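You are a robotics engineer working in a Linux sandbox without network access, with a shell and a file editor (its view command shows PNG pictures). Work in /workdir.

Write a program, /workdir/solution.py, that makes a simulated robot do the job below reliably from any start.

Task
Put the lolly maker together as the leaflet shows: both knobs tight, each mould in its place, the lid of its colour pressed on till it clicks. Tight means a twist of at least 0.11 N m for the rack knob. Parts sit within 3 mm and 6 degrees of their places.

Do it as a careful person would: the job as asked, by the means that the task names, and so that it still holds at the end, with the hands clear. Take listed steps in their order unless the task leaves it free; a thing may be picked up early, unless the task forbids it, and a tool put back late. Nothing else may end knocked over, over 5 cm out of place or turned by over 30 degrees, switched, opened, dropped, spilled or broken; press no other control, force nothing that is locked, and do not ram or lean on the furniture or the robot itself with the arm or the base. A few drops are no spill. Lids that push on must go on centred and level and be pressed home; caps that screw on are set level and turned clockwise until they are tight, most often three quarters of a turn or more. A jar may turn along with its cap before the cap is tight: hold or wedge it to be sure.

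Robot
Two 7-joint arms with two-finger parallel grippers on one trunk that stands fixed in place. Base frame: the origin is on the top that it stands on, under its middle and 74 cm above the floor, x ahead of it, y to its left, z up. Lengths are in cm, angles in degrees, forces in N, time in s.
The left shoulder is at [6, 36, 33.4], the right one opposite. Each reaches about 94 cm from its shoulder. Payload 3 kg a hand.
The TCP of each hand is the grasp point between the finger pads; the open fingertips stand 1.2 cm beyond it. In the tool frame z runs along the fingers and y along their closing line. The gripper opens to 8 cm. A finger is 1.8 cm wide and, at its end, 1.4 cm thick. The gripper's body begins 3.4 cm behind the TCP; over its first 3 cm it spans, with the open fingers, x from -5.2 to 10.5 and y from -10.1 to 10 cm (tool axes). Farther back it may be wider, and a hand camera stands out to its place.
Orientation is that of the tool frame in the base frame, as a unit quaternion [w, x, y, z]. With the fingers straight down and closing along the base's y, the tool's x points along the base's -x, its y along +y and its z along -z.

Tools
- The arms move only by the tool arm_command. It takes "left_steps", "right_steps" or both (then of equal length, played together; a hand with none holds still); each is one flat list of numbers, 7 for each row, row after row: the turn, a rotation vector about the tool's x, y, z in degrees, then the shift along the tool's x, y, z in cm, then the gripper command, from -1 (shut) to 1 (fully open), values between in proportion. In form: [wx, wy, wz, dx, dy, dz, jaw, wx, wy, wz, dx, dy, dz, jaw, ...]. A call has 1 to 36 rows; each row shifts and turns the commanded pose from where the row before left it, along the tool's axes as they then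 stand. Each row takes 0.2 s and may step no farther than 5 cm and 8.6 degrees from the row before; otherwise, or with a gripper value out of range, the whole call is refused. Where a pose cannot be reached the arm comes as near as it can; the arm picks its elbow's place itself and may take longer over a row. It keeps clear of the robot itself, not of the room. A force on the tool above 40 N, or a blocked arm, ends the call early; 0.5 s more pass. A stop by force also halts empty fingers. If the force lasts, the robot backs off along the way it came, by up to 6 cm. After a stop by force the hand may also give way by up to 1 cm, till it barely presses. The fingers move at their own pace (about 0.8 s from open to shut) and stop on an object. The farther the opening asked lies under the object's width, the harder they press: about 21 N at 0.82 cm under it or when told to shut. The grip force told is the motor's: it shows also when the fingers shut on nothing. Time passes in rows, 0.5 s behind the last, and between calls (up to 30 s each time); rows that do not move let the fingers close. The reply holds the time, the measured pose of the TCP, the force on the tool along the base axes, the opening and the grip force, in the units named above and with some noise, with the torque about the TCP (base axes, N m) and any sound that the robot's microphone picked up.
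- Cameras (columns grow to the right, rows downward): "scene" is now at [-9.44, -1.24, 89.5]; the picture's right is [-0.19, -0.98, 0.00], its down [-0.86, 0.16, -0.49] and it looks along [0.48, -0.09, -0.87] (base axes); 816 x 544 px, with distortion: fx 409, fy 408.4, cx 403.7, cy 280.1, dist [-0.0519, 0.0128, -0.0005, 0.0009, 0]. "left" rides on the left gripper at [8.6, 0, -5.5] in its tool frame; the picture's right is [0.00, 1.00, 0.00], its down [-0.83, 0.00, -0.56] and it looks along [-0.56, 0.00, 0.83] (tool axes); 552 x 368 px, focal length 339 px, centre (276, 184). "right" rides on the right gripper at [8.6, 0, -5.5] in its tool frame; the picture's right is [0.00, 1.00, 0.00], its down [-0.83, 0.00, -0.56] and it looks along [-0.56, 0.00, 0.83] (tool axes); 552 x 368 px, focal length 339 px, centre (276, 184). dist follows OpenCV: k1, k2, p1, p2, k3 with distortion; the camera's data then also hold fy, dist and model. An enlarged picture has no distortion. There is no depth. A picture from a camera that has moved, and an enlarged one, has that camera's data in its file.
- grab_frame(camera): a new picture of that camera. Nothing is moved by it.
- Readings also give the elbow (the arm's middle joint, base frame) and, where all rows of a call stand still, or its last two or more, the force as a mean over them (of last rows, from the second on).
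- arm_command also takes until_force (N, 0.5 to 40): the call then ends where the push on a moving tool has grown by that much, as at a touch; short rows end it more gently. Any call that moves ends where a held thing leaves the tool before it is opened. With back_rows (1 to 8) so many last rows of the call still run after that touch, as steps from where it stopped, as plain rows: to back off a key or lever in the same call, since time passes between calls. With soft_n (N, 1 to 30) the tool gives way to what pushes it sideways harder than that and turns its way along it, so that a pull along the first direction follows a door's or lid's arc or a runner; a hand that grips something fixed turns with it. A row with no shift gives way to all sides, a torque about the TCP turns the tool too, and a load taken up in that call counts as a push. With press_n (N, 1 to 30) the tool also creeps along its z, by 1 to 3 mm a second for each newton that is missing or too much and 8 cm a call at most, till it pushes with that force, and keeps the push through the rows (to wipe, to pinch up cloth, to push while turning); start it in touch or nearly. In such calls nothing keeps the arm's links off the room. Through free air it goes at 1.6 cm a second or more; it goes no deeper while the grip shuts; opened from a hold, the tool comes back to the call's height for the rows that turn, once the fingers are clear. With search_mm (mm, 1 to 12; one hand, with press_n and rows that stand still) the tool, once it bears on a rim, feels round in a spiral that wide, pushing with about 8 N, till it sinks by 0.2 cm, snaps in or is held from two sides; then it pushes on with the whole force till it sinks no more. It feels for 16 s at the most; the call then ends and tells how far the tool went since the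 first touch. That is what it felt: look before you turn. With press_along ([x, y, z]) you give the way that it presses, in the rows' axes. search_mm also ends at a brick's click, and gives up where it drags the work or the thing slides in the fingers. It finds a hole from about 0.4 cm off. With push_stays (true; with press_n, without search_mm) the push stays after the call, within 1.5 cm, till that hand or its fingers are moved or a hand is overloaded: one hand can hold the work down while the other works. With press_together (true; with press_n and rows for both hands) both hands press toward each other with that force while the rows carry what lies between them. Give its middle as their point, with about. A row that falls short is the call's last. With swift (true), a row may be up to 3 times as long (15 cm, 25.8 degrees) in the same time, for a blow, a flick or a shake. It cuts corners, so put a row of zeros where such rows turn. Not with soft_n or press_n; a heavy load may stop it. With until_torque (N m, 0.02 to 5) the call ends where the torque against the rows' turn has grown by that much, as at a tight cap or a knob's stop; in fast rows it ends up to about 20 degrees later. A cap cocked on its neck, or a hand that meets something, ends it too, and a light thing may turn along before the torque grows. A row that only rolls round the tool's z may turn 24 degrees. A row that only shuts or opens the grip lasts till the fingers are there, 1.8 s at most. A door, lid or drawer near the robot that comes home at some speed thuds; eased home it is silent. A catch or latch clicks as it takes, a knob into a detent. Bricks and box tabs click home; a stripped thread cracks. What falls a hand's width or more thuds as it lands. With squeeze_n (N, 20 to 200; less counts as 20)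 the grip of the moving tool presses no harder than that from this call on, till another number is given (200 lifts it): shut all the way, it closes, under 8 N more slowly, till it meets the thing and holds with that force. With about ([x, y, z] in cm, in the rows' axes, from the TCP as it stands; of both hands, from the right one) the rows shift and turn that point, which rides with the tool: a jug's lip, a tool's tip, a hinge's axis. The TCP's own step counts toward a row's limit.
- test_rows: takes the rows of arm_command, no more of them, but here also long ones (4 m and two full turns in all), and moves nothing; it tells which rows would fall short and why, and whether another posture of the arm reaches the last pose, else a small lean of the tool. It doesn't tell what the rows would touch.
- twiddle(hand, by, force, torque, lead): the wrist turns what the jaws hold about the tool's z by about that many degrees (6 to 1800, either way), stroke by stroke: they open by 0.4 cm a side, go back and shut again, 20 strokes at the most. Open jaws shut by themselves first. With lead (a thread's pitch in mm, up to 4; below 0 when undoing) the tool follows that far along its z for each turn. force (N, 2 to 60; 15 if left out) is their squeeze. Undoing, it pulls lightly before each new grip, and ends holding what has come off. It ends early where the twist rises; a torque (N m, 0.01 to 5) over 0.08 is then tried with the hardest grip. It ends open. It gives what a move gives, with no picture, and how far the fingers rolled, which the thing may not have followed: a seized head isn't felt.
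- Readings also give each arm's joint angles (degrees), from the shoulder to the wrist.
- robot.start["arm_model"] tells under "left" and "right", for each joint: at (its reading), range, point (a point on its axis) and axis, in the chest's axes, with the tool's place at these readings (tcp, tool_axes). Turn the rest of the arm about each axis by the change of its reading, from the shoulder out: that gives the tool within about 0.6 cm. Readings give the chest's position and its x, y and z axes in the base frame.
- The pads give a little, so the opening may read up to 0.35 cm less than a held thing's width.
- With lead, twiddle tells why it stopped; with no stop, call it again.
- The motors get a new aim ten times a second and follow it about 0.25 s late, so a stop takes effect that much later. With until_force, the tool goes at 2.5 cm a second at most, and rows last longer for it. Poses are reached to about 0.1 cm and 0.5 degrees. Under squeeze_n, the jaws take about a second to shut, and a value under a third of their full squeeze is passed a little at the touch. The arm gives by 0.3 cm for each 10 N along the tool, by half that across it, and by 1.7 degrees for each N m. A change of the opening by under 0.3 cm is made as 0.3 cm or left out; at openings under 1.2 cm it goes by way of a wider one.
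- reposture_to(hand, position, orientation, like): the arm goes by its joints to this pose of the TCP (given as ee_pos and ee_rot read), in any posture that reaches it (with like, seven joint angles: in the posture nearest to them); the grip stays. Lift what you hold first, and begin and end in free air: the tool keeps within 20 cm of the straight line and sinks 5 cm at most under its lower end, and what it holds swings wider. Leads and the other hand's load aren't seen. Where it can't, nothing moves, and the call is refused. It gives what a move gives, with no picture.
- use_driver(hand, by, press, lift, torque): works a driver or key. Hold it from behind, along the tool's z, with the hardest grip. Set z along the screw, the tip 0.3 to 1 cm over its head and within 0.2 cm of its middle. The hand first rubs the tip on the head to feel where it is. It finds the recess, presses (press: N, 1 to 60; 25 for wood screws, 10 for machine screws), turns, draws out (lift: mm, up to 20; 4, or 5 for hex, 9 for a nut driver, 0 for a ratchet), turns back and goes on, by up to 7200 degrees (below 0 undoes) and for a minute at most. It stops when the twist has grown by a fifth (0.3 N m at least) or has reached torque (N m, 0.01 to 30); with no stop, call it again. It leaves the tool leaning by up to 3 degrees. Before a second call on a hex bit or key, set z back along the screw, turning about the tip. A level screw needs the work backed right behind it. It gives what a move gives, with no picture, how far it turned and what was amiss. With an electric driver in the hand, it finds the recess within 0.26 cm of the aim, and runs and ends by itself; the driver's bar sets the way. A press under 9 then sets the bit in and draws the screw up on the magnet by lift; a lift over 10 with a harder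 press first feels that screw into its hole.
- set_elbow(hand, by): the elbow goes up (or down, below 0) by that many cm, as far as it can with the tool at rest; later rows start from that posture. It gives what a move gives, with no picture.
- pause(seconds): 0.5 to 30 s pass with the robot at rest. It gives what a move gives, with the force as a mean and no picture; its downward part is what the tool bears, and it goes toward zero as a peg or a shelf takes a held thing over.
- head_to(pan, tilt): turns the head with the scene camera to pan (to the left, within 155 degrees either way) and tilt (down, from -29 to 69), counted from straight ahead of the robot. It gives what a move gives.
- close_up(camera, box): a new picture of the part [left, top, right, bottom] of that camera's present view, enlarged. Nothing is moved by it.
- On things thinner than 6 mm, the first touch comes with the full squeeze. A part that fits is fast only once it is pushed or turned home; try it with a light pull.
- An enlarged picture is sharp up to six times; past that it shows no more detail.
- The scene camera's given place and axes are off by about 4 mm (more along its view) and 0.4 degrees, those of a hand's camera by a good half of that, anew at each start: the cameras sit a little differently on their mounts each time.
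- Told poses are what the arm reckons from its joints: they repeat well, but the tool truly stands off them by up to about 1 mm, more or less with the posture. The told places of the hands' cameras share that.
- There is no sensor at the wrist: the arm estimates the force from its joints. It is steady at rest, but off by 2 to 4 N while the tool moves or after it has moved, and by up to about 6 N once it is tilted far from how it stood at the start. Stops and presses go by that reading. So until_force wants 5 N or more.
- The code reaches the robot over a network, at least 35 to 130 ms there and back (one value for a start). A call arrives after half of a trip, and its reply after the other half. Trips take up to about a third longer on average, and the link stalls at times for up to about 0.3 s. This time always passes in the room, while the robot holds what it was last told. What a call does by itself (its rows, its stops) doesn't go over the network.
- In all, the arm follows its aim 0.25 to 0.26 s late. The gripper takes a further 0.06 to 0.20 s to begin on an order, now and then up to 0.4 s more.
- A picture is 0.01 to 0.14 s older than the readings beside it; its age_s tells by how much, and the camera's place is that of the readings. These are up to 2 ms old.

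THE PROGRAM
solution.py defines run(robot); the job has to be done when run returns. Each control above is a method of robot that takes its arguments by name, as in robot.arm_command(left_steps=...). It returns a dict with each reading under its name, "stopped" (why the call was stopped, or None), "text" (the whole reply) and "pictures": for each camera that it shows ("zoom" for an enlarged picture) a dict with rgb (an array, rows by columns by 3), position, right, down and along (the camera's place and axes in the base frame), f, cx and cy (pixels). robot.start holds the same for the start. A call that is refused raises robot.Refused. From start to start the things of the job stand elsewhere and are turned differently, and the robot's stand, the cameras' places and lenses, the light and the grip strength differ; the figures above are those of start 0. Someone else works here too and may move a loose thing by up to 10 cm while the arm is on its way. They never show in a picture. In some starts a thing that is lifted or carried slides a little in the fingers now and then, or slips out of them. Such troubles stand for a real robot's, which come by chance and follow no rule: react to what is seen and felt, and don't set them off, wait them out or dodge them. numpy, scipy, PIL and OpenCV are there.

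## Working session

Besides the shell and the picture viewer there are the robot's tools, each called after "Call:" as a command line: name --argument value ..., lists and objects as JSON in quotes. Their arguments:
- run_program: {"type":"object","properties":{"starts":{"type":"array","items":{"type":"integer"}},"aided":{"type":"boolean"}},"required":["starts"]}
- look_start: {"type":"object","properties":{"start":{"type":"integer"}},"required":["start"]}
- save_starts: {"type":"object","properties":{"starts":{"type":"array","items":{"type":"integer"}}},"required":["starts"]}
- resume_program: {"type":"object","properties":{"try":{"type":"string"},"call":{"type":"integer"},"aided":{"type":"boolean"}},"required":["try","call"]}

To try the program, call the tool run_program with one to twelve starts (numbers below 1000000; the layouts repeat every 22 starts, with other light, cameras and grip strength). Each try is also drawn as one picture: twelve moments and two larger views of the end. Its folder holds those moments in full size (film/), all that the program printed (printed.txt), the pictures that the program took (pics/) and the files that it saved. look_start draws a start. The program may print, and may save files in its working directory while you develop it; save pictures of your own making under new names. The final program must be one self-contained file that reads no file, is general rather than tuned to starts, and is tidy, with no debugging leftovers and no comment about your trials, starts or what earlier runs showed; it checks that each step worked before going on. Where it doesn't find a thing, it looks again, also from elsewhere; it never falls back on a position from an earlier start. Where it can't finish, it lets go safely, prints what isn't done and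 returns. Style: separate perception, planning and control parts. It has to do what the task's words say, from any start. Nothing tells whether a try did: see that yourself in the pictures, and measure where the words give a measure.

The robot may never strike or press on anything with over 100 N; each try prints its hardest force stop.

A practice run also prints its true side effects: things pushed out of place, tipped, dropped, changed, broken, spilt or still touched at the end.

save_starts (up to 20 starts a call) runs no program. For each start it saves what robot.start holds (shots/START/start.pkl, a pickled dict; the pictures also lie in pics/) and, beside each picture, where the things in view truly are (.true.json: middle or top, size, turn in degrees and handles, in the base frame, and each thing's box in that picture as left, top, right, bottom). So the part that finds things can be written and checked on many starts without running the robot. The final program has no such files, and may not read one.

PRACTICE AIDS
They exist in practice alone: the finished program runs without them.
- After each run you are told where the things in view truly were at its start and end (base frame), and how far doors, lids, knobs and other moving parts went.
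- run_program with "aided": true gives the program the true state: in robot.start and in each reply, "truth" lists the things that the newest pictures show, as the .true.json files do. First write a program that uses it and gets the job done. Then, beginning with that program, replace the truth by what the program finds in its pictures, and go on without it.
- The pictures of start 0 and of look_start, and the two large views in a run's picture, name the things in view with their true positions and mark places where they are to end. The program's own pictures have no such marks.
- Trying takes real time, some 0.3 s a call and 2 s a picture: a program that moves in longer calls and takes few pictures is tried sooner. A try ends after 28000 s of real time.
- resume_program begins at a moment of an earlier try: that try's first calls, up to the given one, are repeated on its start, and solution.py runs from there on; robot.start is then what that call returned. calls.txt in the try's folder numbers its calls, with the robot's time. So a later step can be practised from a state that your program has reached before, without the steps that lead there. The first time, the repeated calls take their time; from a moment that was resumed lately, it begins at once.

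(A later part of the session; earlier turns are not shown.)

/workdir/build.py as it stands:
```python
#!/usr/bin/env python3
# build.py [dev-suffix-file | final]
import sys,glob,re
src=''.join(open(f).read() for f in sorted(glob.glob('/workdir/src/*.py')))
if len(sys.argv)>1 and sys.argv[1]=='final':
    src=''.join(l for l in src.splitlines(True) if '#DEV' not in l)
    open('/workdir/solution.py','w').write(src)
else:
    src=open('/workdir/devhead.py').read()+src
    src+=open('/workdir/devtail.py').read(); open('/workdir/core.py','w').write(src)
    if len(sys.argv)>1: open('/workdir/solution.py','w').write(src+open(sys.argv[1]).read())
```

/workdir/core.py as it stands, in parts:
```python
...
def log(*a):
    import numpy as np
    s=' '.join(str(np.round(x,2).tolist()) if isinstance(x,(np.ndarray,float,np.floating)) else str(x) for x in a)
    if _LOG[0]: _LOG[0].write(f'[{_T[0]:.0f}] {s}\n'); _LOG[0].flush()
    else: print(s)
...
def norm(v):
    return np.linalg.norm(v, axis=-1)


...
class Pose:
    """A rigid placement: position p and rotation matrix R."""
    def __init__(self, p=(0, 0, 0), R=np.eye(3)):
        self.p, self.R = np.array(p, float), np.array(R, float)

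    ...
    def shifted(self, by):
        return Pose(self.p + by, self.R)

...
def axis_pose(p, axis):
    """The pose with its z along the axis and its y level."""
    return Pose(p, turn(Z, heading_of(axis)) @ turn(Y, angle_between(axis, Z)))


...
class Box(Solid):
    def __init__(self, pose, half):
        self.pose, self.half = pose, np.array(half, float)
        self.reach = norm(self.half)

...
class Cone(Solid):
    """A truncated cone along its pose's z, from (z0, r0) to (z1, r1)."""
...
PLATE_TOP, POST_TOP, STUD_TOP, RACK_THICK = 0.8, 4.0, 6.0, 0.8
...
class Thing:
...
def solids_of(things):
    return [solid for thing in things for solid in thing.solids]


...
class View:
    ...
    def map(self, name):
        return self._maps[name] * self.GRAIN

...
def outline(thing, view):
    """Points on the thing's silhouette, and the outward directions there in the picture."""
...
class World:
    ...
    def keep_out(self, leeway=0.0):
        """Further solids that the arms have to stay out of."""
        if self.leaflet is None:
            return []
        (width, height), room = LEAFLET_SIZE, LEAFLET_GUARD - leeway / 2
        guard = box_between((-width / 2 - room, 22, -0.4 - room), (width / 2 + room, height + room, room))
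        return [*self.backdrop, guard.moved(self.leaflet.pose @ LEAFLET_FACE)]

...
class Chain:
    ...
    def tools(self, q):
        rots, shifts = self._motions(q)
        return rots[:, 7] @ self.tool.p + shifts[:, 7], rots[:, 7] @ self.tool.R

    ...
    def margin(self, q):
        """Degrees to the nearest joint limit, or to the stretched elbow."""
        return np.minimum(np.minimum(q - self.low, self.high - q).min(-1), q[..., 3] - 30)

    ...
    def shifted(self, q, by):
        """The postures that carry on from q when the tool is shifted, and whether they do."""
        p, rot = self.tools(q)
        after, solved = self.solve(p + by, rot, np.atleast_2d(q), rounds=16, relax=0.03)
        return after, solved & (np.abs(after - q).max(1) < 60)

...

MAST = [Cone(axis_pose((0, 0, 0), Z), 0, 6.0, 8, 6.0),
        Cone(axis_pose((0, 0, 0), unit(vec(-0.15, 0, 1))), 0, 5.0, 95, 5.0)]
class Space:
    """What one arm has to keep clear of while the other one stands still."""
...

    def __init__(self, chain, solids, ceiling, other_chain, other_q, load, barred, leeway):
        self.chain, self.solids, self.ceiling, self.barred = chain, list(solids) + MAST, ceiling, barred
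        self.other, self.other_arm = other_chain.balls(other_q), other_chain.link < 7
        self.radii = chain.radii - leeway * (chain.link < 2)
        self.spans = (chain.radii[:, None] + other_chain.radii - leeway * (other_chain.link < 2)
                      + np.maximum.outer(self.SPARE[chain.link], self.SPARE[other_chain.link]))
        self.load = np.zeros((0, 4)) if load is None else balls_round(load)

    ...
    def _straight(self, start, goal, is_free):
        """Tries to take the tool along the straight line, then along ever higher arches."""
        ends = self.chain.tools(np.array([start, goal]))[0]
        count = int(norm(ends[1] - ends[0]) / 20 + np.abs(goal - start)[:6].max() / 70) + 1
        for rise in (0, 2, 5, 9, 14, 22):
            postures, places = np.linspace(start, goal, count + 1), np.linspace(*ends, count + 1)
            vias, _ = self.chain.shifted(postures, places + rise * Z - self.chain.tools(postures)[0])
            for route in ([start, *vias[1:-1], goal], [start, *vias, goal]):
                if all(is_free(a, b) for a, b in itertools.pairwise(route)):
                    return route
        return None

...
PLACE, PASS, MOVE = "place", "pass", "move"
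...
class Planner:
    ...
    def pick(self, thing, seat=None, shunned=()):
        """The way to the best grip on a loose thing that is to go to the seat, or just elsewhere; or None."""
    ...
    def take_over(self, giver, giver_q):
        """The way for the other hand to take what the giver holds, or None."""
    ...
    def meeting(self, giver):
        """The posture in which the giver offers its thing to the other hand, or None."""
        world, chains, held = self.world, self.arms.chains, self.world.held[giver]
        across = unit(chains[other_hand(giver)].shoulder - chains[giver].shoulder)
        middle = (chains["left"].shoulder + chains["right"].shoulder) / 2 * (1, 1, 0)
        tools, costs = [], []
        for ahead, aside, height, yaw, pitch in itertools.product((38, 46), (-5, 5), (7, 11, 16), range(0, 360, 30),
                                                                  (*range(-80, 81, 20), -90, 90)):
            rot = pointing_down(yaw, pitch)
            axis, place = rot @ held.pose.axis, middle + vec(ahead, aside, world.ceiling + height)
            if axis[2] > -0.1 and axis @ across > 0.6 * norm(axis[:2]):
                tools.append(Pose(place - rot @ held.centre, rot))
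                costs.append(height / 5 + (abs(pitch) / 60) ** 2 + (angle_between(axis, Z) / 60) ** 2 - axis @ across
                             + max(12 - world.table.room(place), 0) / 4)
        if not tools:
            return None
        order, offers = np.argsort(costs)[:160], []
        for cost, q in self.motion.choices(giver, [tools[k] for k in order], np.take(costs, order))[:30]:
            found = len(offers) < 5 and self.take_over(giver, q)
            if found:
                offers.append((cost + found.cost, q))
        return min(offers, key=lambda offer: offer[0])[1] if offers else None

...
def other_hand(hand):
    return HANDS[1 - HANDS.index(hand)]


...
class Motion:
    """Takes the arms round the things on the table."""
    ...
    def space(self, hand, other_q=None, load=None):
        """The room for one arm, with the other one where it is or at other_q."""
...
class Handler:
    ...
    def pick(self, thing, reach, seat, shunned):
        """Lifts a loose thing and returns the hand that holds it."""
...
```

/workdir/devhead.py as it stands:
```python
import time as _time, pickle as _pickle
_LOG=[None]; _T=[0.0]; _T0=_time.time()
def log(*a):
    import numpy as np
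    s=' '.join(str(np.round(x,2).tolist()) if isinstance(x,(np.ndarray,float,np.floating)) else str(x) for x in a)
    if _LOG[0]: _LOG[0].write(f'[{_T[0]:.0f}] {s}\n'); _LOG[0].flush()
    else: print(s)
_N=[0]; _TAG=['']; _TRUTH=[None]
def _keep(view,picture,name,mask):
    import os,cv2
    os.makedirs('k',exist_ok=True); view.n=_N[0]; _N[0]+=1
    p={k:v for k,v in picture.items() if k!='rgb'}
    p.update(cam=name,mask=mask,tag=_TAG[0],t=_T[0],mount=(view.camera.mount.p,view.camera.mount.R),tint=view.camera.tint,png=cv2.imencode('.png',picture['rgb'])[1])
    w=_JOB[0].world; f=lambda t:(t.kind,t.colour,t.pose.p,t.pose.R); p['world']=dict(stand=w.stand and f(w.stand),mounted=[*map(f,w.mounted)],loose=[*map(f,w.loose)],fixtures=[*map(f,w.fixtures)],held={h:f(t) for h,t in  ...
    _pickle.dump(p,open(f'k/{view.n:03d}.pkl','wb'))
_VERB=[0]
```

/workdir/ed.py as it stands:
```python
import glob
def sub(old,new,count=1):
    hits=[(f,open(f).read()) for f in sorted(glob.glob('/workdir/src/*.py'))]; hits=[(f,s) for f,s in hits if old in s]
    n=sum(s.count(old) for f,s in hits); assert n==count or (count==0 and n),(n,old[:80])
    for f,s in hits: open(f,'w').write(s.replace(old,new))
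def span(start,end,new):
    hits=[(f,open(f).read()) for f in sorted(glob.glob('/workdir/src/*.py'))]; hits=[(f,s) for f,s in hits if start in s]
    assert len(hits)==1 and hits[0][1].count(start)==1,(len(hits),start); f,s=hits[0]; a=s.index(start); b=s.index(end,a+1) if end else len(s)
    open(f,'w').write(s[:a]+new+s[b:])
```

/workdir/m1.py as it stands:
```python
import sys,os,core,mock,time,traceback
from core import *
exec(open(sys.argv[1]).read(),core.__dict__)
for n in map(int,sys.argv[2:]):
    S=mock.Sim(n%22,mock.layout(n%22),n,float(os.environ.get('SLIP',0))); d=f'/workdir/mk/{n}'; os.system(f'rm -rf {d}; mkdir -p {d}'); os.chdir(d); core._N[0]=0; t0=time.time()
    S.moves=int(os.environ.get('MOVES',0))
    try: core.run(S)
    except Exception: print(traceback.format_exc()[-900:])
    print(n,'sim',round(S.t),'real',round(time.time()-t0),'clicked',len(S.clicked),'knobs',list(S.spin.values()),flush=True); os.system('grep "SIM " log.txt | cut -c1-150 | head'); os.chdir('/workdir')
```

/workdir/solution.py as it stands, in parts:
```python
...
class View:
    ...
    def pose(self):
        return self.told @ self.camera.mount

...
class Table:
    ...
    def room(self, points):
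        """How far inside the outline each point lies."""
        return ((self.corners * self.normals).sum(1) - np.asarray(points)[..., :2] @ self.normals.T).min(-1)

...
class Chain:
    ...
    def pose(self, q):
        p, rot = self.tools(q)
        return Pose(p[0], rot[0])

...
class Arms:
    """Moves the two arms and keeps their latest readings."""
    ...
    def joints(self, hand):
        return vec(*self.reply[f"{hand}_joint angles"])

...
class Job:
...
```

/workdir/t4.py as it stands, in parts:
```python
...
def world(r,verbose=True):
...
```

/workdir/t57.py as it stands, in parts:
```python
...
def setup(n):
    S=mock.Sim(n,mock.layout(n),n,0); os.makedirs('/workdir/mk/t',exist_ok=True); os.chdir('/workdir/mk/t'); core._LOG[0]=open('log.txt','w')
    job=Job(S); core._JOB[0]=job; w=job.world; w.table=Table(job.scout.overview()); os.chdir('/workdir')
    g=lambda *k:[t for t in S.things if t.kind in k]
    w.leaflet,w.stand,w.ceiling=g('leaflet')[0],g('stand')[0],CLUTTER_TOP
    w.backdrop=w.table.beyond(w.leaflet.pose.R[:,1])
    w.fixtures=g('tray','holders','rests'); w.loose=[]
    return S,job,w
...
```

View /tmp/m298.png

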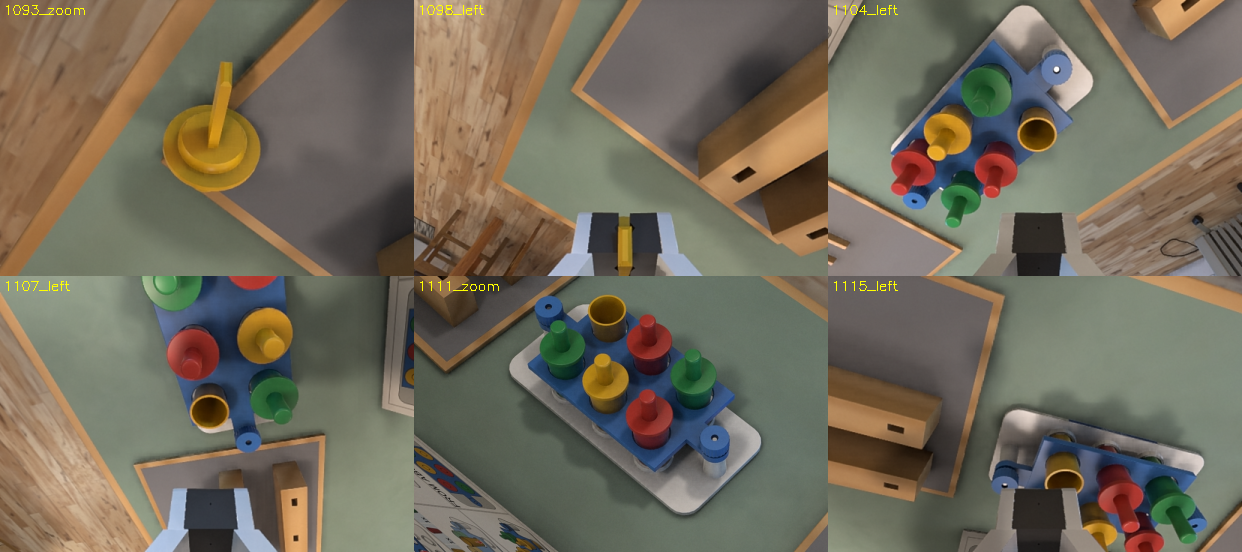

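```bash
cd /workdir && cat > d16.py <<'EOF'
_tp = Arms.take_posture
_JOB = [None]
_ji = Job.__init__
def _init(self, robot):
    _ji(self, robot); _JOB[0] = self
Job.__init__ = _init
def _take(self, hand, q):
    w = _JOB[0].world
    if hand in w.held:
        ch = self.chains[hand]
        c = np.array([ch.pose(s)(w.held[hand].centre) for s in np.linspace(self.joints(hand), q, 7)])
        log("  CARRY", w.held[hand], hand, c[0].round(), c[-1].round(), "room", np.array([w.table.room(p) for p in c]).round(), "z", c[:, 2].round())
    return _tp(self, hand, q)
Arms.take_posture = _take
EOF
./build.py && cmp solution.py final_v6.py; (OMP_NUM_THREADS=1 timeout 560 python -u m1.py d16.py 12 > /tmp/a17.txt 2>&1 & OMP_NUM_THREADS=1 timeout 560 python -u m1.py d16.py 17 > /tmp/a8.txt 2>&1; wait); cat /tmp/a17.txt /tmp/a8.txt; grep -h CARRY mk/12/log.txt mk/17/log.txt | sed 's/\.0//g' | cut -c1-170
```

```text
The lolly maker is put together.
12 sim 1059 real 197 clicked 6 knobs [2000, 2000]
The lolly maker is put together.
17 sim 1090 real 195 clicked 6 knobs [2000, 2000]
[237]   CARRY rack left [19, -16, 13] [29, -9, 15] room [27, 29, 28, 28, 27, 27, 27] z [13, 13, 13, 14, 14, 15, 15]
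[239]   CARRY rack left [29, -9, 15] [38, -2, 15] room [27, 27, 26, 26, 26, 25, 25] z [15, 15, 15, 15, 15, 15, 15]
[240]   CARRY rack left [38, -2, 15] [48, 5, 13] room [25, 25, 24, 24, 24, 23, 23] z [15, 15, 15, 14, 14, 14, 13]
[264]   CARRY knob left [73, 14, 13] [73, 14, 15] room [12, 12, 12, 12, 12, 12, 12] z [13, 13, 14, 14, 14, 15, 15]
[265]   CARRY knob left [73, 14, 15] [62, 9, 15] room [12, 13, 13, 14, 14, 15, 16] z [15, 15, 15, 15, 15, 15, 15]
[268]   CARRY knob left [62, 9, 15] [51, 3, 16] room [16, 16, 17, 17, 18, 19, 20] z [15, 15, 15, 15, 15, 15, 16]
[270]   CARRY knob left [51, 3, 16] [41, -3, 16] room [20, 20, 21, 21, 22, 23, 23] z [16, 15, 15, 15, 15, 16, 16]
[273]   CARRY knob left [41, -3, 16] [41, -3, 14] room [23, 23, 23, 23, 23, 23, 23] z [16, 15, 15, 15, 14, 14, 14]
[444]   CARRY knob left [86, 25, 13] [76, 21, 15] room [11, 11, 12, 13, 13, 14, 15] z [13, 13, 14, 14, 15, 15, 15]
[446]   CARRY knob left [76, 21, 15] [66, 17, 15] room [15, 15, 16, 17, 17, 18, 19] z [15, 15, 15, 15, 15, 15, 15]
[448]   CARRY knob left [66, 17, 15] [56, 13, 14] room [19, 20, 20, 21, 22, 22, 23] z [15, 15, 15, 15, 14, 14, 14]
[624]   CARRY red mould left [28, -21, 11] [33, -13, 15] room [19, 19, 19, 20, 20, 21, 21] z [11, 12, 13, 13, 14, 15, 15]
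[626]   CARRY red mould left [33, -13, 15] [38, -5, 17] room [21, 21, 22, 22, 23, 23, 24] z [15, 15, 16, 16, 16, 17, 17]
[627]   CARRY red mould left [38, -5, 17] [42, 3, 16] room [24, 24, 24, 25, 25, 26, 26] z [17, 17, 17, 17, 16, 16, 16]
[652]   CARRY yellow mould left [52, -9, 11] [49, -1, 14] room [11, 12, 13, 14, 16, 17, 18] z [11, 12, 13, 13, 13, 14, 14]
[653]   CARRY yellow mould left [49, -1, 14] [46, 7, 16] room [18, 20, 21, 22, 23, 25, 26] z [14, 15, 15, 16, 16, 16, 16]
[678]   CARRY green mould left [36, -25, 11] [40, -13, 13] room [11, 12, 12, 13, 14, 15, 16] z [11, 12, 12, 13, 13, 13, 13]
[680]   CARRY green mould left [40, -13, 13] [45, -1, 15] room [16, 17, 17, 18, 19, 20, 21] z [13, 13, 14, 14, 14, 15, 15]
[681]   CARRY green mould left [45, -1, 15] [50, 11, 16] room [21, 22, 22, 23, 24, 25, 26] z [15, 15, 15, 16, 16, 16, 16]
[706]   CARRY green mould left [24, -39, 11] [32, -26, 15] room [9, 10, 10, 10, 11, 12, 13] z [11, 12, 13, 13, 14, 14, 15]
[708]   CARRY green mould left [32, -26, 15] [39, -14, 17] room [13, 13, 14, 14, 15, 16, 17] z [15, 15, 16, 16, 16, 16, 17]
[710]   CARRY green mould left [39, -14, 17] [46, -1, 16] room [17, 17, 17, 18, 19, 19, 20] z [17, 16, 16, 16, 16, 16, 16]
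[737]   CARRY red mould left [23, -30, 15] [32, -19, 18] room [17, 17, 17, 17, 17, 17, 18] z [15, 16, 17, 17, 17, 18, 18]
[739]   CARRY red mould left [32, -19, 18] [41, -8, 18] room [18, 18, 18, 18, 18, 19, 19] z [18, 18, 18, 18, 18, 18, 18]
[741]   CARRY red mould left [41, -8, 18] [50, 3, 16] room [19, 19, 19, 19, 20, 20, 20] z [18, 18, 17, 17, 17, 17, 16]
[764]   CARRY yellow mould left [47, -14, 11] [47, -14, 13] room [11, 11, 11, 11, 11, 11, 11] z [11, 12, 12, 12, 13, 13, 13]
[766]   CARRY yellow mould left [47, -14, 13] [50, -4, 16] room [11, 11, 12, 13, 14, 15, 16] z [13, 14, 14, 15, 15, 16, 16]
[768]   CARRY yellow mould left [50, -4, 16] [54, 7, 18] room [16, 16, 17, 18, 19, 19, 20] z [16, 16, 17, 17, 18, 18, 18]
[771]   CARRY yellow mould left [54, 7, 18] [54, 7, 16] room [20, 20, 20, 20, 20, 20, 20] z [18, 18, 18, 17, 17, 17, 16]
[792]   CARRY red lid left [67, 28, 11] [59, 19, 15] room [26, 26, 26, 26, 26, 26, 26] z [11, 11, 12, 13, 14, 14, 15]
[794]   CARRY red lid left [59, 19, 15] [50, 11, 17] room [26, 26, 26, 26, 26, 26, 26] z [15, 15, 16, 16, 16, 17, 17]
[796]   CARRY red lid left [50, 11, 17] [42, 3, 17] room [26, 26, 26, 26, 26, 26, 26] z [17, 16, 16, 16, 16, 16, 17]
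[824]   CARRY yellow lid left [78, 27, 11] [78, 27, 16] room [18, 18, 18, 18, 18, 18, 18] z [11, 12, 13, 13, 14, 15, 16]
[825]   CARRY yellow lid left [78, 27, 16] [67, 20, 18] room [18, 18, 18, 19, 19, 20, 21] z [16, 16, 17, 17, 17, 18, 18]
[827]   CARRY yellow lid left [67, 20, 18] [57, 13, 20] room [21, 21, 21, 21, 22, 23, 23] z [18, 18, 19, 19, 19, 20, 20]
[828]   CARRY yellow lid left [57, 13, 20] [46, 7, 22] room [23, 24, 24, 24, 25, 25, 26] z [20, 20, 21, 21, 21, 22, 22]
[830]   CARRY yellow lid left [46, 7, 22] [46, 7, 17] room [26, 26, 26, 26, 26, 26, 26] z [22, 21, 20, 19, 18, 17, 17]
[856]   CARRY green lid left [73, 33, 11] [65, 25, 13] room [20, 22, 24, 25, 25, 25, 26] z [11, 11, 12, 12, 12, 13, 13]
[858]   CARRY green lid left [65, 25, 13] [58, 18, 15] room [26, 25, 25, 25, 25, 26, 26] z [13, 13, 14, 14, 14, 15, 15]
[859]   CARRY green lid left [58, 18, 15] [50, 11, 17] room [26, 26, 26, 26, 26, 26, 26] z [15, 15, 16, 16, 16, 16, 17]
[893]   CARRY green lid right [60, -2, 13] [60, -2, 15] room [10, 10, 10, 10, 10, 10, 10] z [13, 13, 13, 14, 14, 14, 15]
[894]   CARRY green lid right [60, -2, 15] [56, 2, 17] room [10, 11, 12, 13, 14, 15, 16] z [15, 14, 14, 15, 15, 16, 17]
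[896]   CARRY green lid right [56, 2, 17] [52, 5, 19] room [16, 17, 18, 19, 20, 20, 21] z [17, 16, 16, 16, 17, 18, 19]
[898]   CARRY green lid right [52, 5, 19] [52, 5, 17] room [21, 21, 21, 21, 21, 21, 21] z [19, 18, 18, 18, 17, 17, 17]
[919]   CARRY green lid left [52, 10, 18] [49, 6, 19] room [24, 24, 24, 24, 24, 24, 24] z [18, 18, 19, 19, 19, 19, 19]
[921]   CARRY green lid left [49, 6, 19] [47, 3, 19] room [24, 24, 24, 24, 23, 23, 23] z [19, 19, 19, 19, 19, 19, 19]
[923]   CARRY green lid left [47, 3, 19] [46, -1, 17] room [23, 22, 22, 22, 21, 21, 20] z [19, 18, 17, 17, 17, 17, 17]
[949]   CARRY red lid left [72, 22, 11] [65, 15, 13] room [19, 19, 19, 19, 19, 19, 19] z [11, 11, 11, 12, 12, 12, 13]
[950]   CARRY red lid left [65, 15, 13] [57, 9, 15] room [19, 19, 19, 19, 19, 20, 20] z [13, 13, 13, 14, 14, 14, 15]
[952]   CARRY red lid left [57, 9, 15] [50, 3, 17] room [20, 20, 20, 20, 20, 20, 20] z [15, 15, 15, 16, 16, 16, 17]
[982]   CARRY yellow lid left [84, 24, 14] [84, 24, 16] room [12, 12, 12, 12, 12, 12, 12] z [14, 14, 14, 15, 15, 15, 16]
[984]   CARRY yellow lid left [84, 24, 16] [75, 14, 16] room [12, 12, 12, 11, 11, 11, 11] z [16, 16, 16, 16, 16, 16, 16]
[987]   CARRY yellow lid left [75, 14, 16] [64, 3, 17] room [11, 10, 10, 10, 10, 10, 11] z [16, 16, 16, 17, 17, 17, 17]
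[990]   CARRY yellow lid left [64, 3, 17] [52, -5, 19] room [11, 11, 11, 12, 12, 13, 14] z [17, 18, 18, 18, 18, 19, 19]
[993]   CARRY yellow lid left [52, -5, 19] [52, -5, 17] room [14, 14, 14, 14, 14, 14, 14] z [19, 18, 18, 18, 17, 17, 17]
[1017]   CARRY yellow lid right [49, -9, 18] [49, -9, 20] room [12, 12, 12, 12, 12, 12, 12] z [18, 18, 19, 19, 19, 20, 20]
[1018]   CARRY yellow lid right [49, -9, 20] [49, -4, 20] room [12, 13, 14, 15, 15, 16, 16] z [20, 20, 21, 21, 20, 20, 20]
[1020]   CARRY yellow lid right [49, -4, 20] [50, -1, 19] room [16, 17, 17, 18, 18, 18, 18] z [20, 20, 20, 20, 20, 19, 19]
[1022]   CARRY yellow lid right [50, -1, 19] [52, 3, 19] room [18, 19, 19, 19, 19, 19, 19] z [19, 19, 19, 19, 19, 19, 19]
[1025]   CARRY yellow lid right [52, 3, 19] [54, 7, 19] room [19, 19, 19, 20, 20, 20, 20] z [19, 18, 18, 18, 18, 18, 19]
[1027]   CARRY yellow lid right [54, 7, 19] [54, 7, 17] room [20, 20, 20, 20, 20, 20, 20] z [19, 18, 18, 18, 17, 17, 17]
[198]   CARRY rack left [19, -19, 13] [27, -12, 15] room [25, 26, 26, 26, 26, 26, 26] z [13, 13, 14, 14, 15, 15, 15]
[200]   CARRY rack left [27, -12, 15] [34, -5, 15] room [26, 26, 26, 26, 26, 26, 26] z [15, 15, 15, 15, 15, 15, 15]
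[202]   CARRY rack left [34, -5, 15] [42, 2, 13] room [26, 26, 26, 26, 26, 26, 26] z [15, 15, 15, 14, 14, 14, 13]
[233]   CARRY knob right [54, -4, 13] [54, -4, 15] room [13, 13, 13, 13, 13, 13, 13] z [13, 13, 14, 14, 14, 15, 15]
[235]   CARRY knob right [54, -4, 15] [48, -4, 15] room [13, 14, 14, 15, 16, 16, 17] z [15, 15, 15, 15, 15, 15, 15]
[237]   CARRY knob right [48, -4, 15] [41, -5, 16] room [17, 18, 19, 19, 20, 21, 21] z [15, 15, 15, 15, 15, 15, 16]
[239]   CARRY knob right [41, -5, 16] [35, -5, 16] room [21, 22, 23, 24, 24, 25, 26] z [16, 15, 15, 15, 15, 15, 16]
[241]   CARRY knob right [35, -5, 16] [35, -5, 14] room [26, 26, 26, 26, 26, 26, 26] z [16, 15, 15, 15, 14, 14, 14]
[420]   CARRY knob left [59, 24, 13] [54, 17, 15] room [29, 29, 28, 28, 28, 28, 27] z [13, 13, 14, 14, 15, 15, 15]
[422]   CARRY knob left [54, 17, 15] [50, 10, 14] room [27, 27, 27, 27, 26, 26, 26] z [15, 15, 15, 15, 14, 14, 14]
[599]   CARRY red mould right [44, -15, 11] [40, -7, 14] room [12, 13, 15, 16, 17, 19, 20] z [11, 12, 12, 13, 13, 13, 14]
[601]   CARRY red mould right [40, -7, 14] [36, 0, 16] room [20, 22, 23, 24, 26, 27, 29] z [14, 14, 15, 15, 15, 16, 16]
[625]   CARRY yellow mould right [44, -15, 14] [48, -10, 17] room [12, 12, 12, 12, 13, 13, 13] z [14, 14, 15, 15, 16, 17, 17]
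[627]   CARRY yellow mould right [48, -10, 17] [52, -5, 17] room [13, 13, 13, 13, 13, 14, 14] z [17, 17, 17, 17, 17, 17, 17]
[648]   CARRY yellow mould left [52, -0, 19] [52, -0, 21] room [17, 17, 17, 17, 17, 17, 17] z [19, 19, 20, 20, 20, 21, 21]
[650]   CARRY yellow mould left [52, -0, 21] [47, 1, 20] room [17, 17, 18, 19, 20, 21, 21] z [21, 21, 21, 20, 20, 20, 20]
[652]   CARRY yellow mould left [47, 1, 20] [43, 3, 19] room [21, 22, 23, 24, 25, 25, 26] z [20, 19, 19, 19, 19, 19, 19]
[654]   CARRY yellow mould left [43, 3, 19] [40, 4, 18] room [26, 27, 27, 28, 28, 29, 29] z [19, 18, 18, 18, 18, 18, 18]
[656]   CARRY yellow mould left [40, 4, 18] [40, 4, 16] room [29, 29, 29, 29, 29, 29, 29] z [18, 18, 18, 17, 17, 17, 16]
[681]   CARRY green mould left [53, -7, 11] [48, 1, 14] room [12, 13, 14, 16, 17, 19, 20] z [11, 12, 13, 13, 13, 14, 14]
[683]   CARRY green mould left [48, 1, 14] [44, 8, 16] room [20, 22, 23, 24, 26, 27, 29] z [14, 15, 15, 16, 16, 16, 16]
[708]   CARRY green mould left [34, -28, 11] [36, -20, 13] room [10, 11, 11, 12, 13, 13, 14] z [11, 12, 12, 12, 12, 13, 13]
[709]   CARRY green mould left [36, -20, 13] [38, -12, 15] room [14, 15, 16, 16, 17, 18, 19] z [13, 13, 14, 14, 14, 14, 15]
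[711]   CARRY green mould left [38, -12, 15] [40, -4, 16] room [19, 19, 20, 21, 21, 22, 23] z [15, 15, 15, 16, 16, 16, 16]
[736]   CARRY red mould left [27, -25, 11] [32, -17, 13] room [17, 17, 17, 18, 18, 18, 19] z [11, 12, 12, 12, 13, 13, 13]
[738]   CARRY red mould left [32, -17, 13] [38, -8, 15] room [19, 19, 19, 20, 20, 20, 21] z [13, 13, 14, 14, 14, 14, 15]
[740]   CARRY red mould left [38, -8, 15] [44, 0, 16] room [21, 21, 21, 22, 22, 22, 23] z [15, 15, 15, 16, 16, 16, 16]
[766]   CARRY yellow mould left [42, -17, 14] [47, -11, 17] room [12, 12, 12, 12, 12, 12, 13] z [14, 14, 15, 15, 16, 17, 17]
[768]   CARRY yellow mould left [47, -11, 17] [52, -5, 17] room [13, 13, 13, 13, 13, 13, 14] z [17, 17, 17, 17, 17, 17, 17]
[792]   CARRY yellow mould right [56, -13, 21] [53, -7, 21] room [5, 6, 7, 8, 9, 10, 11] z [21, 21, 21, 21, 21, 21, 21]
[794]   CARRY yellow mould right [53, -7, 21] [50, -2, 20] room [11, 12, 13, 14, 15, 16, 17] z [21, 21, 20, 20, 20, 20, 20]
[795]   CARRY yellow mould right [50, -2, 20] [48, 4, 16] room [17, 18, 18, 19, 20, 22, 23] z [20, 19, 18, 17, 17, 17, 16]
[824]   CARRY red lid left [71, 21, 11] [62, 16, 17] room [18, 19, 19, 19, 20, 20, 21] z [11, 12, 13, 14, 15, 16, 17]
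[826]   CARRY red lid left [62, 16, 17] [53, 11, 19] room [21, 21, 22, 22, 23, 23, 24] z [17, 17, 18, 18, 18, 19, 19]
[828]   CARRY red lid left [53, 11, 19] [44, 5, 20] room [24, 24, 25, 25, 25, 26, 26] z [19, 19, 19, 19, 19, 20, 20]
[830]   CARRY red lid left [44, 5, 20] [36, 0, 17] room [26, 27, 27, 27, 28, 28, 29] z [20, 19, 19, 18, 18, 17, 17]
[857]   CARRY yellow lid left [76, 27, 11] [67, 21, 14] room [19, 19, 19, 20, 20, 21, 21] z [11, 11, 12, 13, 13, 14, 14]
[859]   CARRY yellow lid left [67, 21, 14] [58, 15, 16] room [21, 21, 22, 22, 22, 23, 24] z [14, 15, 15, 15, 15, 16, 16]
[860]   CARRY yellow lid left [58, 15, 16] [49, 10, 17] room [24, 24, 24, 25, 25, 26, 26] z [16, 16, 16, 17, 17, 17, 17]
[862]   CARRY yellow lid left [49, 10, 17] [40, 4, 17] room [26, 26, 27, 27, 28, 28, 29] z [17, 17, 17, 17, 17, 17, 17]
[889]   CARRY green lid left [71, 32, 11] [71, 32, 16] room [23, 23, 23, 23, 23, 23, 23] z [11, 12, 12, 13, 14, 15, 16]
[890]   CARRY green lid left [71, 32, 16] [62, 24, 18] room [23, 25, 26, 26, 26, 26, 27] z [16, 16, 17, 17, 18, 18, 18]
[892]   CARRY green lid left [62, 24, 18] [53, 16, 20] room [27, 27, 27, 27, 27, 27, 28] z [18, 18, 19, 19, 20, 20, 20]
[893]   CARRY green lid left [53, 16, 20] [44, 8, 22] room [28, 28, 28, 28, 28, 28, 29] z [20, 20, 21, 21, 21, 21, 22]
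[895]   CARRY green lid left [44, 8, 22] [44, 8, 17] room [29, 29, 29, 29, 29, 29, 29] z [22, 21, 20, 19, 18, 17, 17]
[923]   CARRY green lid left [76, 16, 13] [76, 16, 18] room [12, 12, 12, 12, 12, 12, 12] z [13, 13, 14, 15, 16, 17, 18]
[924]   CARRY green lid left [76, 16, 18] [66, 14, 18] room [12, 13, 14, 14, 15, 16, 17] z [18, 18, 18, 18, 18, 18, 18]
[927]   CARRY green lid left [66, 14, 18] [57, 9, 20] room [17, 18, 19, 19, 19, 20, 20] z [18, 18, 18, 19, 19, 19, 20]
[930]   CARRY green lid left [57, 9, 20] [52, 5, 22] room [20, 20, 20, 20, 20, 20, 21] z [20, 20, 21, 21, 22, 22, 22]
[933]   CARRY green lid left [52, 5, 22] [52, 5, 17] room [21, 21, 21, 21, 21, 21, 21] z [22, 21, 20, 19, 18, 18, 17]
[954]   CARRY green lid right [52, 0, 18] [47, -1, 19] room [17, 18, 19, 20, 20, 20, 20] z [18, 19, 19, 19, 19, 19, 19]
[957]   CARRY green lid right [47, -1, 19] [43, -3, 19] room [20, 21, 21, 22, 22, 22, 22] z [19, 19, 19, 19, 19, 19, 19]
[959]   CARRY green lid right [43, -3, 19] [40, -4, 17] room [22, 22, 22, 22, 22, 22, 23] z [19, 18, 18, 17, 17, 17, 17]
[993]   CARRY red lid left [66, 26, 11] [58, 17, 13] room [26, 25, 25, 25, 25, 25, 25] z [11, 11, 11, 12, 12, 12, 13]
[994]   CARRY red lid left [58, 17, 13] [51, 9, 15] room [25, 24, 24, 24, 24, 24, 24] z [13, 13, 13, 14, 14, 14, 15]
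[996]   CARRY red lid left [51, 9, 15] [44, 0, 17] room [24, 24, 23, 23, 23, 23, 23] z [15, 15, 15, 16, 16, 16, 17]
[1026]   CARRY yellow lid left [78, 18, 13] [69, 10, 18] room [12, 12, 12, 12, 12, 12, 12] z [13, 13, 14, 15, 16, 17, 18]
[1028]   CARRY yellow lid left [69, 10, 18] [61, 2, 20] room [12, 12, 12, 12, 12, 12, 12] z [18, 18, 18, 18, 18, 19, 20]
[1030]   CARRY yellow lid left [61, 2, 20] [52, -5, 17] room [12, 12, 13, 13, 13, 13, 14] z [20, 19, 18, 17, 17, 16, 17]
[1051]   CARRY yellow lid right [52, -10, 17] [52, -10, 19] room [10, 10, 10, 10, 10, 10, 10] z [17, 17, 18, 18, 18, 19, 19]
[1052]   CARRY yellow lid right [52, -10, 19] [49, -5, 18] room [10, 12, 13, 14, 15, 15, 16] z [19, 19, 19, 19, 19, 19, 18]
[1054]   CARRY yellow lid right [49, -5, 18] [48, -1, 18] room [16, 17, 17, 18, 19, 19, 20] z [18, 18, 18, 18, 18, 18, 18]
[1056]   CARRY yellow lid right [48, -1, 18] [48, 4, 19] room [20, 20, 20, 20, 21, 22, 23] z [18, 18, 18, 18, 18, 18, 19]
[1058]   CARRY yellow lid right [48, 4, 19] [48, 4, 17] room [23, 23, 23, 23, 23, 23, 23] z [19, 18, 18, 18, 17, 17, 17]
```

```bash
cd /workdir && cp -r src src_v6 && cat t57.py | head -40; grep -n "class Table" -A42 src/*.py | cut -d- -f3- | cut -c1-130; grep -n "Space(" src/*.py
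```

```text
import core,mock,sys,time,os
from core import *
def setup(n):
    S=mock.Sim(n,mock.layout(n),n,0); os.makedirs('/workdir/mk/t',exist_ok=True); os.chdir('/workdir/mk/t'); core._LOG[0]=open('log.txt','w')
    job=Job(S); core._JOB[0]=job; w=job.world; w.table=Table(job.scout.overview()); os.chdir('/workdir')
    g=lambda *k:[t for t in S.things if t.kind in k]
    w.leaflet,w.stand,w.ceiling=g('leaflet')[0],g('stand')[0],CLUTTER_TOP
    w.backdrop=w.table.beyond(w.leaflet.pose.R[:,1])
    w.fixtures=g('tray','holders','rests'); w.loose=[]
    return S,job,w
if __name__=='__main__':
    S,job,w=setup(int(sys.argv[1])); print({t.kind for t in S.things})
    for kind in ('mould','lid'):
        seen=set()
        for grip in GRIPS[kind]:
            if grip.use!=PASS or grip.lean in seen or abs(grip.lean)<125: continue
            seen.add(grip.lean); out=[]
            for h in HANDS:
                w.held={h:Thing(kind,'green',grip.holds)}; q=job.planner.meeting(h)
                out.append(None if q is None else (job.arms.chains[h].pose(q).p.round(),round(180-job.arms.chains[h].pose(q).tilt)))
            print(kind,grip.lean,out,flush=True)
src/12_search.py:10:class Table:
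    """The table's outline: the rectangle round the green that the scene camera sees."""

    def __init__(self, view):
        green = cv2.morphologyEx((view.map("table") > 0.6) * view.open, cv2.MORPH_OPEN, np.ones((5, 5), np.uint8))
        _, labels, stats, _ = cv2.connectedComponentsWithStats(green)
        areas = stats[:, cv2.CC_STAT_AREA] * (np.arange(len(stats)) > 0)
        rows, columns = np.nonzero(areas[labels] > 0.1 * areas.max())
        if not len(rows):
            raise Trouble("the table does not show")
        points = view.on_level(np.column_stack([columns, rows]), 0)[:, :2]
        self.corners = cv2.convexHull(cv2.boxPoints(cv2.minAreaRect(points.astype(np.float32))))[:, 0].astype(float)
        edges = np.roll(self.corners, -1, 0) - self.corners
        self.normals = unit(np.stack([edges[:, 1], -edges[:, 0]], 1))

    def room(self, points):
        """How far inside the outline each point lies."""
        return ((self.corners * self.normals).sum(1) - np.asarray(points)[..., :2] @ self.normals.T).min(-1)

    def beyond(self, way):
        """Boxes to keep out of past the edge that faces this way: low furniture may adjoin, with tall things on it."""
        k = (self.normals @ way[:2]).argmax()
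        edge = flat_pose(*self.corners[k], 0, heading_of(self.normals[k]))
        return [box_between((past, -150, 0), (past + 40, 150, height)).moved(edge)
                for past, height in ((2, 19), (9, 40))]

    def grid(self, spacing, margin):
        ticks = [np.arange(low, high, spacing) for low, high in zip(self.corners.min(0), self.corners.max(0))]
        points = lattice(*ticks, [0.0])
        return points[self.room(points) > margin]


def coloured_places(view, table, known):
    """The places on the table where the view shows a part's colour that no known thing accounts for."""
    coloured = (sum(view.map(colour) for colour in PART_COLOURS) > 0.6) * unaccounted(view, known)
    rows, columns = np.nonzero(cv2.erode(coloured, np.ones((3, 3), np.uint8)))
    points = view.on_level(np.column_stack([columns, rows]), 3.0)
    points = np.unique(np.rint(points[(table.room(points) > -1) & (points[:, 0] > 0)] / 3), axis=0) * 3
    return points * (1, 1, 0)


def unseen_places(views, table, standing):
    """The free places on the table of which none of the views gives a near look."""
src/32_motion.py:20:        return Space(chains[hand], solids_of(things) + world.keep_out(self.leeway), world.ceiling, chains[other],
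```

```bash
cd /workdir && cp core.py core_v6.py && python - <<'EOF'
from ed import sub
sub('''    def room(self, points):
        """How far inside the outline each point lies."""
        return ((self.corners * self.normals).sum(1) - np.asarray(points)[..., :2] @ self.normals.T).min(-1)
''','''    def _from_edges(self, points):
        return (self.corners * self.normals).sum(1) - np.asarray(points)[..., :2] @ self.normals.T

    def room(self, points):
        """How far inside the outline each point lies."""
        return self._from_edges(points).min(-1)

    def shifts_in(self, points, margin):
        """The shifts that bring the points at least so far inside the outline."""
        return np.minimum(self._from_edges(points) - margin, 0) @ np.pad(self.normals, ((0, 0), (0, 1)))
''')
sub('''MAST = [Cone(axis_pose((0, 0, 0), Z), 0, 6.0, 8, 6.0),''','''CARRY_ROOM = 19.0    # where it can be done, things are carried this far in from the table's edge
MAST = [Cone(axis_pose((0, 0, 0), Z), 0, 6.0, 8, 6.0),''')
sub('''    def __init__(self, chain, solids, ceiling, other_chain, other_q, load, barred, leeway):
        self.chain, self.solids, self.ceiling, self.barred = chain, list(solids) + MAST, ceiling, barred
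''','''    def __init__(self, chain, solids, table, ceiling, other_chain, other_q, load, barred, leeway):
        self.chain, self.solids, self.barred = chain, list(solids) + MAST, barred
        self.table, self.ceiling = table, ceiling
''')
sub('''        return Space(chains[hand], solids_of(things) + world.keep_out(self.leeway), world.ceiling, chains[other],
                     other_q, load or world.held.get(hand), self.barred[hand], self.leeway)
''','''        return Space(chains[hand], solids_of(things) + world.keep_out(self.leeway), world.table, world.ceiling,
                     chains[other], other_q, load or world.held.get(hand), self.barred[hand], self.leeway)
''')
sub('''        """Tries to take the tool along the straight line, then along ever higher arches."""
''','''        """Tries to take the tool along the straight line, then along ever higher arches.

        With a load, the low ways that bow in from the table's edge are tried first.
        """
''')
sub('''        for rise in (0, 2, 5, 9, 14, 22):
            postures, places = np.linspace(start, goal, count + 1), np.linspace(*ends, count + 1)
            vias, _ = self.chain.shifted(postures, places + rise * Z - self.chain.tools(postures)[0])
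''','''        postures, line = np.linspace(start, goal, count + 1), np.linspace(*ends, count + 1)
        ways = [line + rise * Z for rise in (0, 2, 5, 9, 14, 22)]
        if len(self.load):
            bow = np.pad(self.table.shifts_in(line[1:-1], CARRY_ROOM), ((1, 1), (0, 0)))
            ways = [way + bow for way in ways[:3] if bow.any()] + ways
        for way in ways:
            vias, _ = self.chain.shifted(postures, way - self.chain.tools(postures)[0])
''')
sub('''                             + max(12 - world.table.room(place), 0) / 4)
''','''                             + max(CARRY_ROOM - world.table.room(place + 8 * axis), 0) / 4)
''')
sub("np.argsort(costs)[:160], []","np.argsort(costs)[:240], []")
EOF
./build.py && cat > t70.py <<'EOF'
import sys,time,importlib
if sys.argv[1]=='old': sys.modules['core']=importlib.import_module('core_v6')
import core,mock
from core import *
from t57 import setup
for n in map(int,sys.argv[2:]):
    S,job,w=setup(n); w.loose=[t for t in S.things if t.kind in('mould','lid')]
    w.mounted=[Thing('rack','blue',Pose((0,0,POST_TOP)),fast=True)]
    for t in [t for t in w.loose if t.pose.tilt>30][:3]:
        w.held={}; r=job.planner.pick(t)
        if not r or r.grip.use!=PASS: continue
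        keep=w.loose; w.loose=[o for o in keep if o is not t]
        qs={r.hand:r.q,other_hand(r.hand):Motion.PARKED}; job.arms.joints=lambda h:qs[h]
        w.held={r.hand:replace(t,pose=r.grip.holds)}; t0=time.time(); q=job.planner.meeting(r.hand); ch=job.arms.chains[r.hand]
        if q is None: print(n,t,'NO MEETING')
        else:
            path=job.motion.space(r.hand).path(r.q,q); qs[r.hand]=q; o=job.planner.take_over(r.hand,q)
            st=np.vstack([np.linspace(a,b,8) for a,b in itertools.pairwise([r.q,*path])]); c=ch.tools(st)[0]; L=norm(np.diff(c,axis=0)); room=w.table.room(c)
            print(n,str(t)[-5:],r.hand[0],'meet',c[-1].round().astype(int),'taker room',round(w.table.room(job.arms.chains[o.hand].pose(o.q).p)),'cost %.1f'%o.cost,'len %d under14 %d top %d margin %d  %.0fs'%(L.sum(),L[room[1:]<14].sum(),c[:,2].max(),ch.margin(st).min(),time.time()-t0),flush=True)
        w.loose=keep
EOF
L="12 17 7 8 9 11 20 3 5 14"; (OMP_NUM_THREADS=1 timeout 400 python -u t70.py old $L > /tmp/o.txt 2>&1 & OMP_NUM_THREADS=1 timeout 400 python -u t70.py new $L > /tmp/n.txt 2>&1; wait); paste -d'|' /tmp/o.txt <(cut -d' ' -f2- /tmp/n.txt | sed 's/.*meet//') | cut -c1-200
```

```text
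12 w lid l meet [53 -3 16] taker room 12 cost 3.7 len 42 under14 38 top 18 margin 27  2s| [53  7 16] taker room 19 cost 4.3 len 42 under14 10 top 18 margin 27  2s
12 n lid r meet [52  3 16] taker room 26 cost 2.8 len 20 under14 12 top 18 margin 43  3s| [52  3 16] taker room 26 cost 2.8 len 22 under14 11 top 18 margin 43  3s
17 mould r meet [52 -6 16] taker room 18 cost 2.2 len 21 under14 21 top 18 margin 19  1s| [52  4 16] taker room 25 cost 2.2 len 29 under14 9 top 16 margin 19  1s
17 w lid l meet [52 -2 17] taker room 1 cost 4.6 len 40 under14 32 top 18 margin 34  2s| [53  7 17] taker room 18 cost 5.6 len 37 under14 12 top 20 margin 34  2s
7 mould r meet [52  4 16] taker room 25 cost 2.2 len 34 under14 23 top 17 margin 14  1s|(most recent call last):
7 d lid l meet [54 -2 15] taker room 12 cost 3.5 len 33 under14 19 top 16 margin 54  1s| File "/workdir/t70.py", line 10, in <module>
8 w lid r meet [52 -7 16] taker room 19 cost 2.8 len 12 under14 12 top 16 margin 40  3s|   w.held={}; r=job.planner.pick(t)
8 n lid l meet [52 -3 17] taker room 1 cost 4.5 len 20 under14 0 top 16 margin 43  2s|                ~~~~~~~~~~~~~~~~^^^
9 w lid l meet [53 -3 16] taker room 12 cost 3.7 len 26 under14 22 top 18 margin 58  1s| File "/workdir/core.py", line 1708, in pick
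9 n lid l meet [53 -3 16] taker room 12 cost 3.7 len 57 under14 0 top 21 margin 54  2s|   best = along(Z)
11 w lid l meet [53 -3 16] taker room 12 cost 3.7 len 28 under14 24 top 18 margin 59  1s| File "/workdir/core.py", line 1705, in along
11 n lid l meet [53 -3 16] taker room 12 cost 3.7 len 44 under14 38 top 21 margin 12  1s|   return cheapest(self.reach(hand, tools, [grip.gap for grip in grips], np.add(costs, cost), things, way,
20 n lid l meet [53 -3 16] taker room 12 cost 3.6 len 49 under14 2 top 17 margin 25  1s|                              extra=further_cost) for hand in HANDS)
3 d lid l meet [54 -2 16] taker room 12 cost 3.7 len 28 under14 6 top 15 margin 57  1s| File "/workdir/core.py", line 1614, in cheapest
3 w lid l meet [52 -3 17] taker room 8 cost 2.8 len 26 under14 0 top 18 margin 43  2s|   return min((choice for choice in choices if choice), key=lambda choice: choice.cost, default=None)
3 n lid l meet [52  7 16] taker room 15 cost 2.8 len 36 under14 0 top 18 margin 39  2s| File "/workdir/core.py", line 1614, in <genexpr>
5 w lid r meet [52 -7 16] taker room 19 cost 2.8 len 21 under14 21 top 18 margin 39  2s|   return min((choice for choice in choices if choice), key=lambda choice: choice.cost, default=None)
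5 n lid l meet [53 -3 16] taker room 12 cost 3.7 len 55 under14 0 top 16 margin 47  2s|                                    ^^^^^^^
| File "/workdir/core.py", line 1705, in <genexpr>
|   return cheapest(self.reach(hand, tools, [grip.gap for grip in grips], np.add(costs, cost), things, way,
|                   ~~~~~~~~~~^^^^^^^^^^^^^^^^^^^^^^^^^^^^^^^^^^^^^^^^^^^^^^^^^^^^^^^^^^^^^^^^^^^^^^^^^^^^^
|                              extra=further_cost) for hand in HANDS)
|                              ^^^^^^^^^^^^^^^^^^^
| File "/workdir/core.py", line 1654, in reach
|   reach.cost += extra(reach) if extra else 0.0
|                 ~~~~~^^^^^^^
| File "/workdir/core.py", line 1690, in further_cost
|   return np.inf if is_out_of_reach(reach.hand, reach.index) else placing_cost(reach.hand, grips[reach.index])
|                    ~~~~~~~~~~~~~~~^^^^^^^^^^^^^^^^^^^^^^^^^
| File "/workdir/core.py", line 1687, in is_out_of_reach
|_itself(hand, tools[index])
|                                                         ~~~~~~~~~~~~~~~~~~~~~~~~~~~^^^^^^^^^^^^^^^^^^^^
|_itself
|   text = self.robot.test_rows(**{f"{hand}_steps": steps})["text"]
|          ~~~~~~~~~~~~~~~~~~~~^^^^^^^^^^^^^^^^^^^^^^^^^^^^
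| File "/workdir/mock.py", line 180, in test_rows
|   room=Space(ch,[],0,s.ch[o],Motion.PARKED,None,[],0).rooms(q[ok],False)[0].max() if ok.any() else -9
|        ~~~~~^^^^^^^^^^^^^^^^^^^^^^^^^^^^^^^^^^^^^^^^^
|Space.__init__() missing 1 required positional argument: 'leeway'
```

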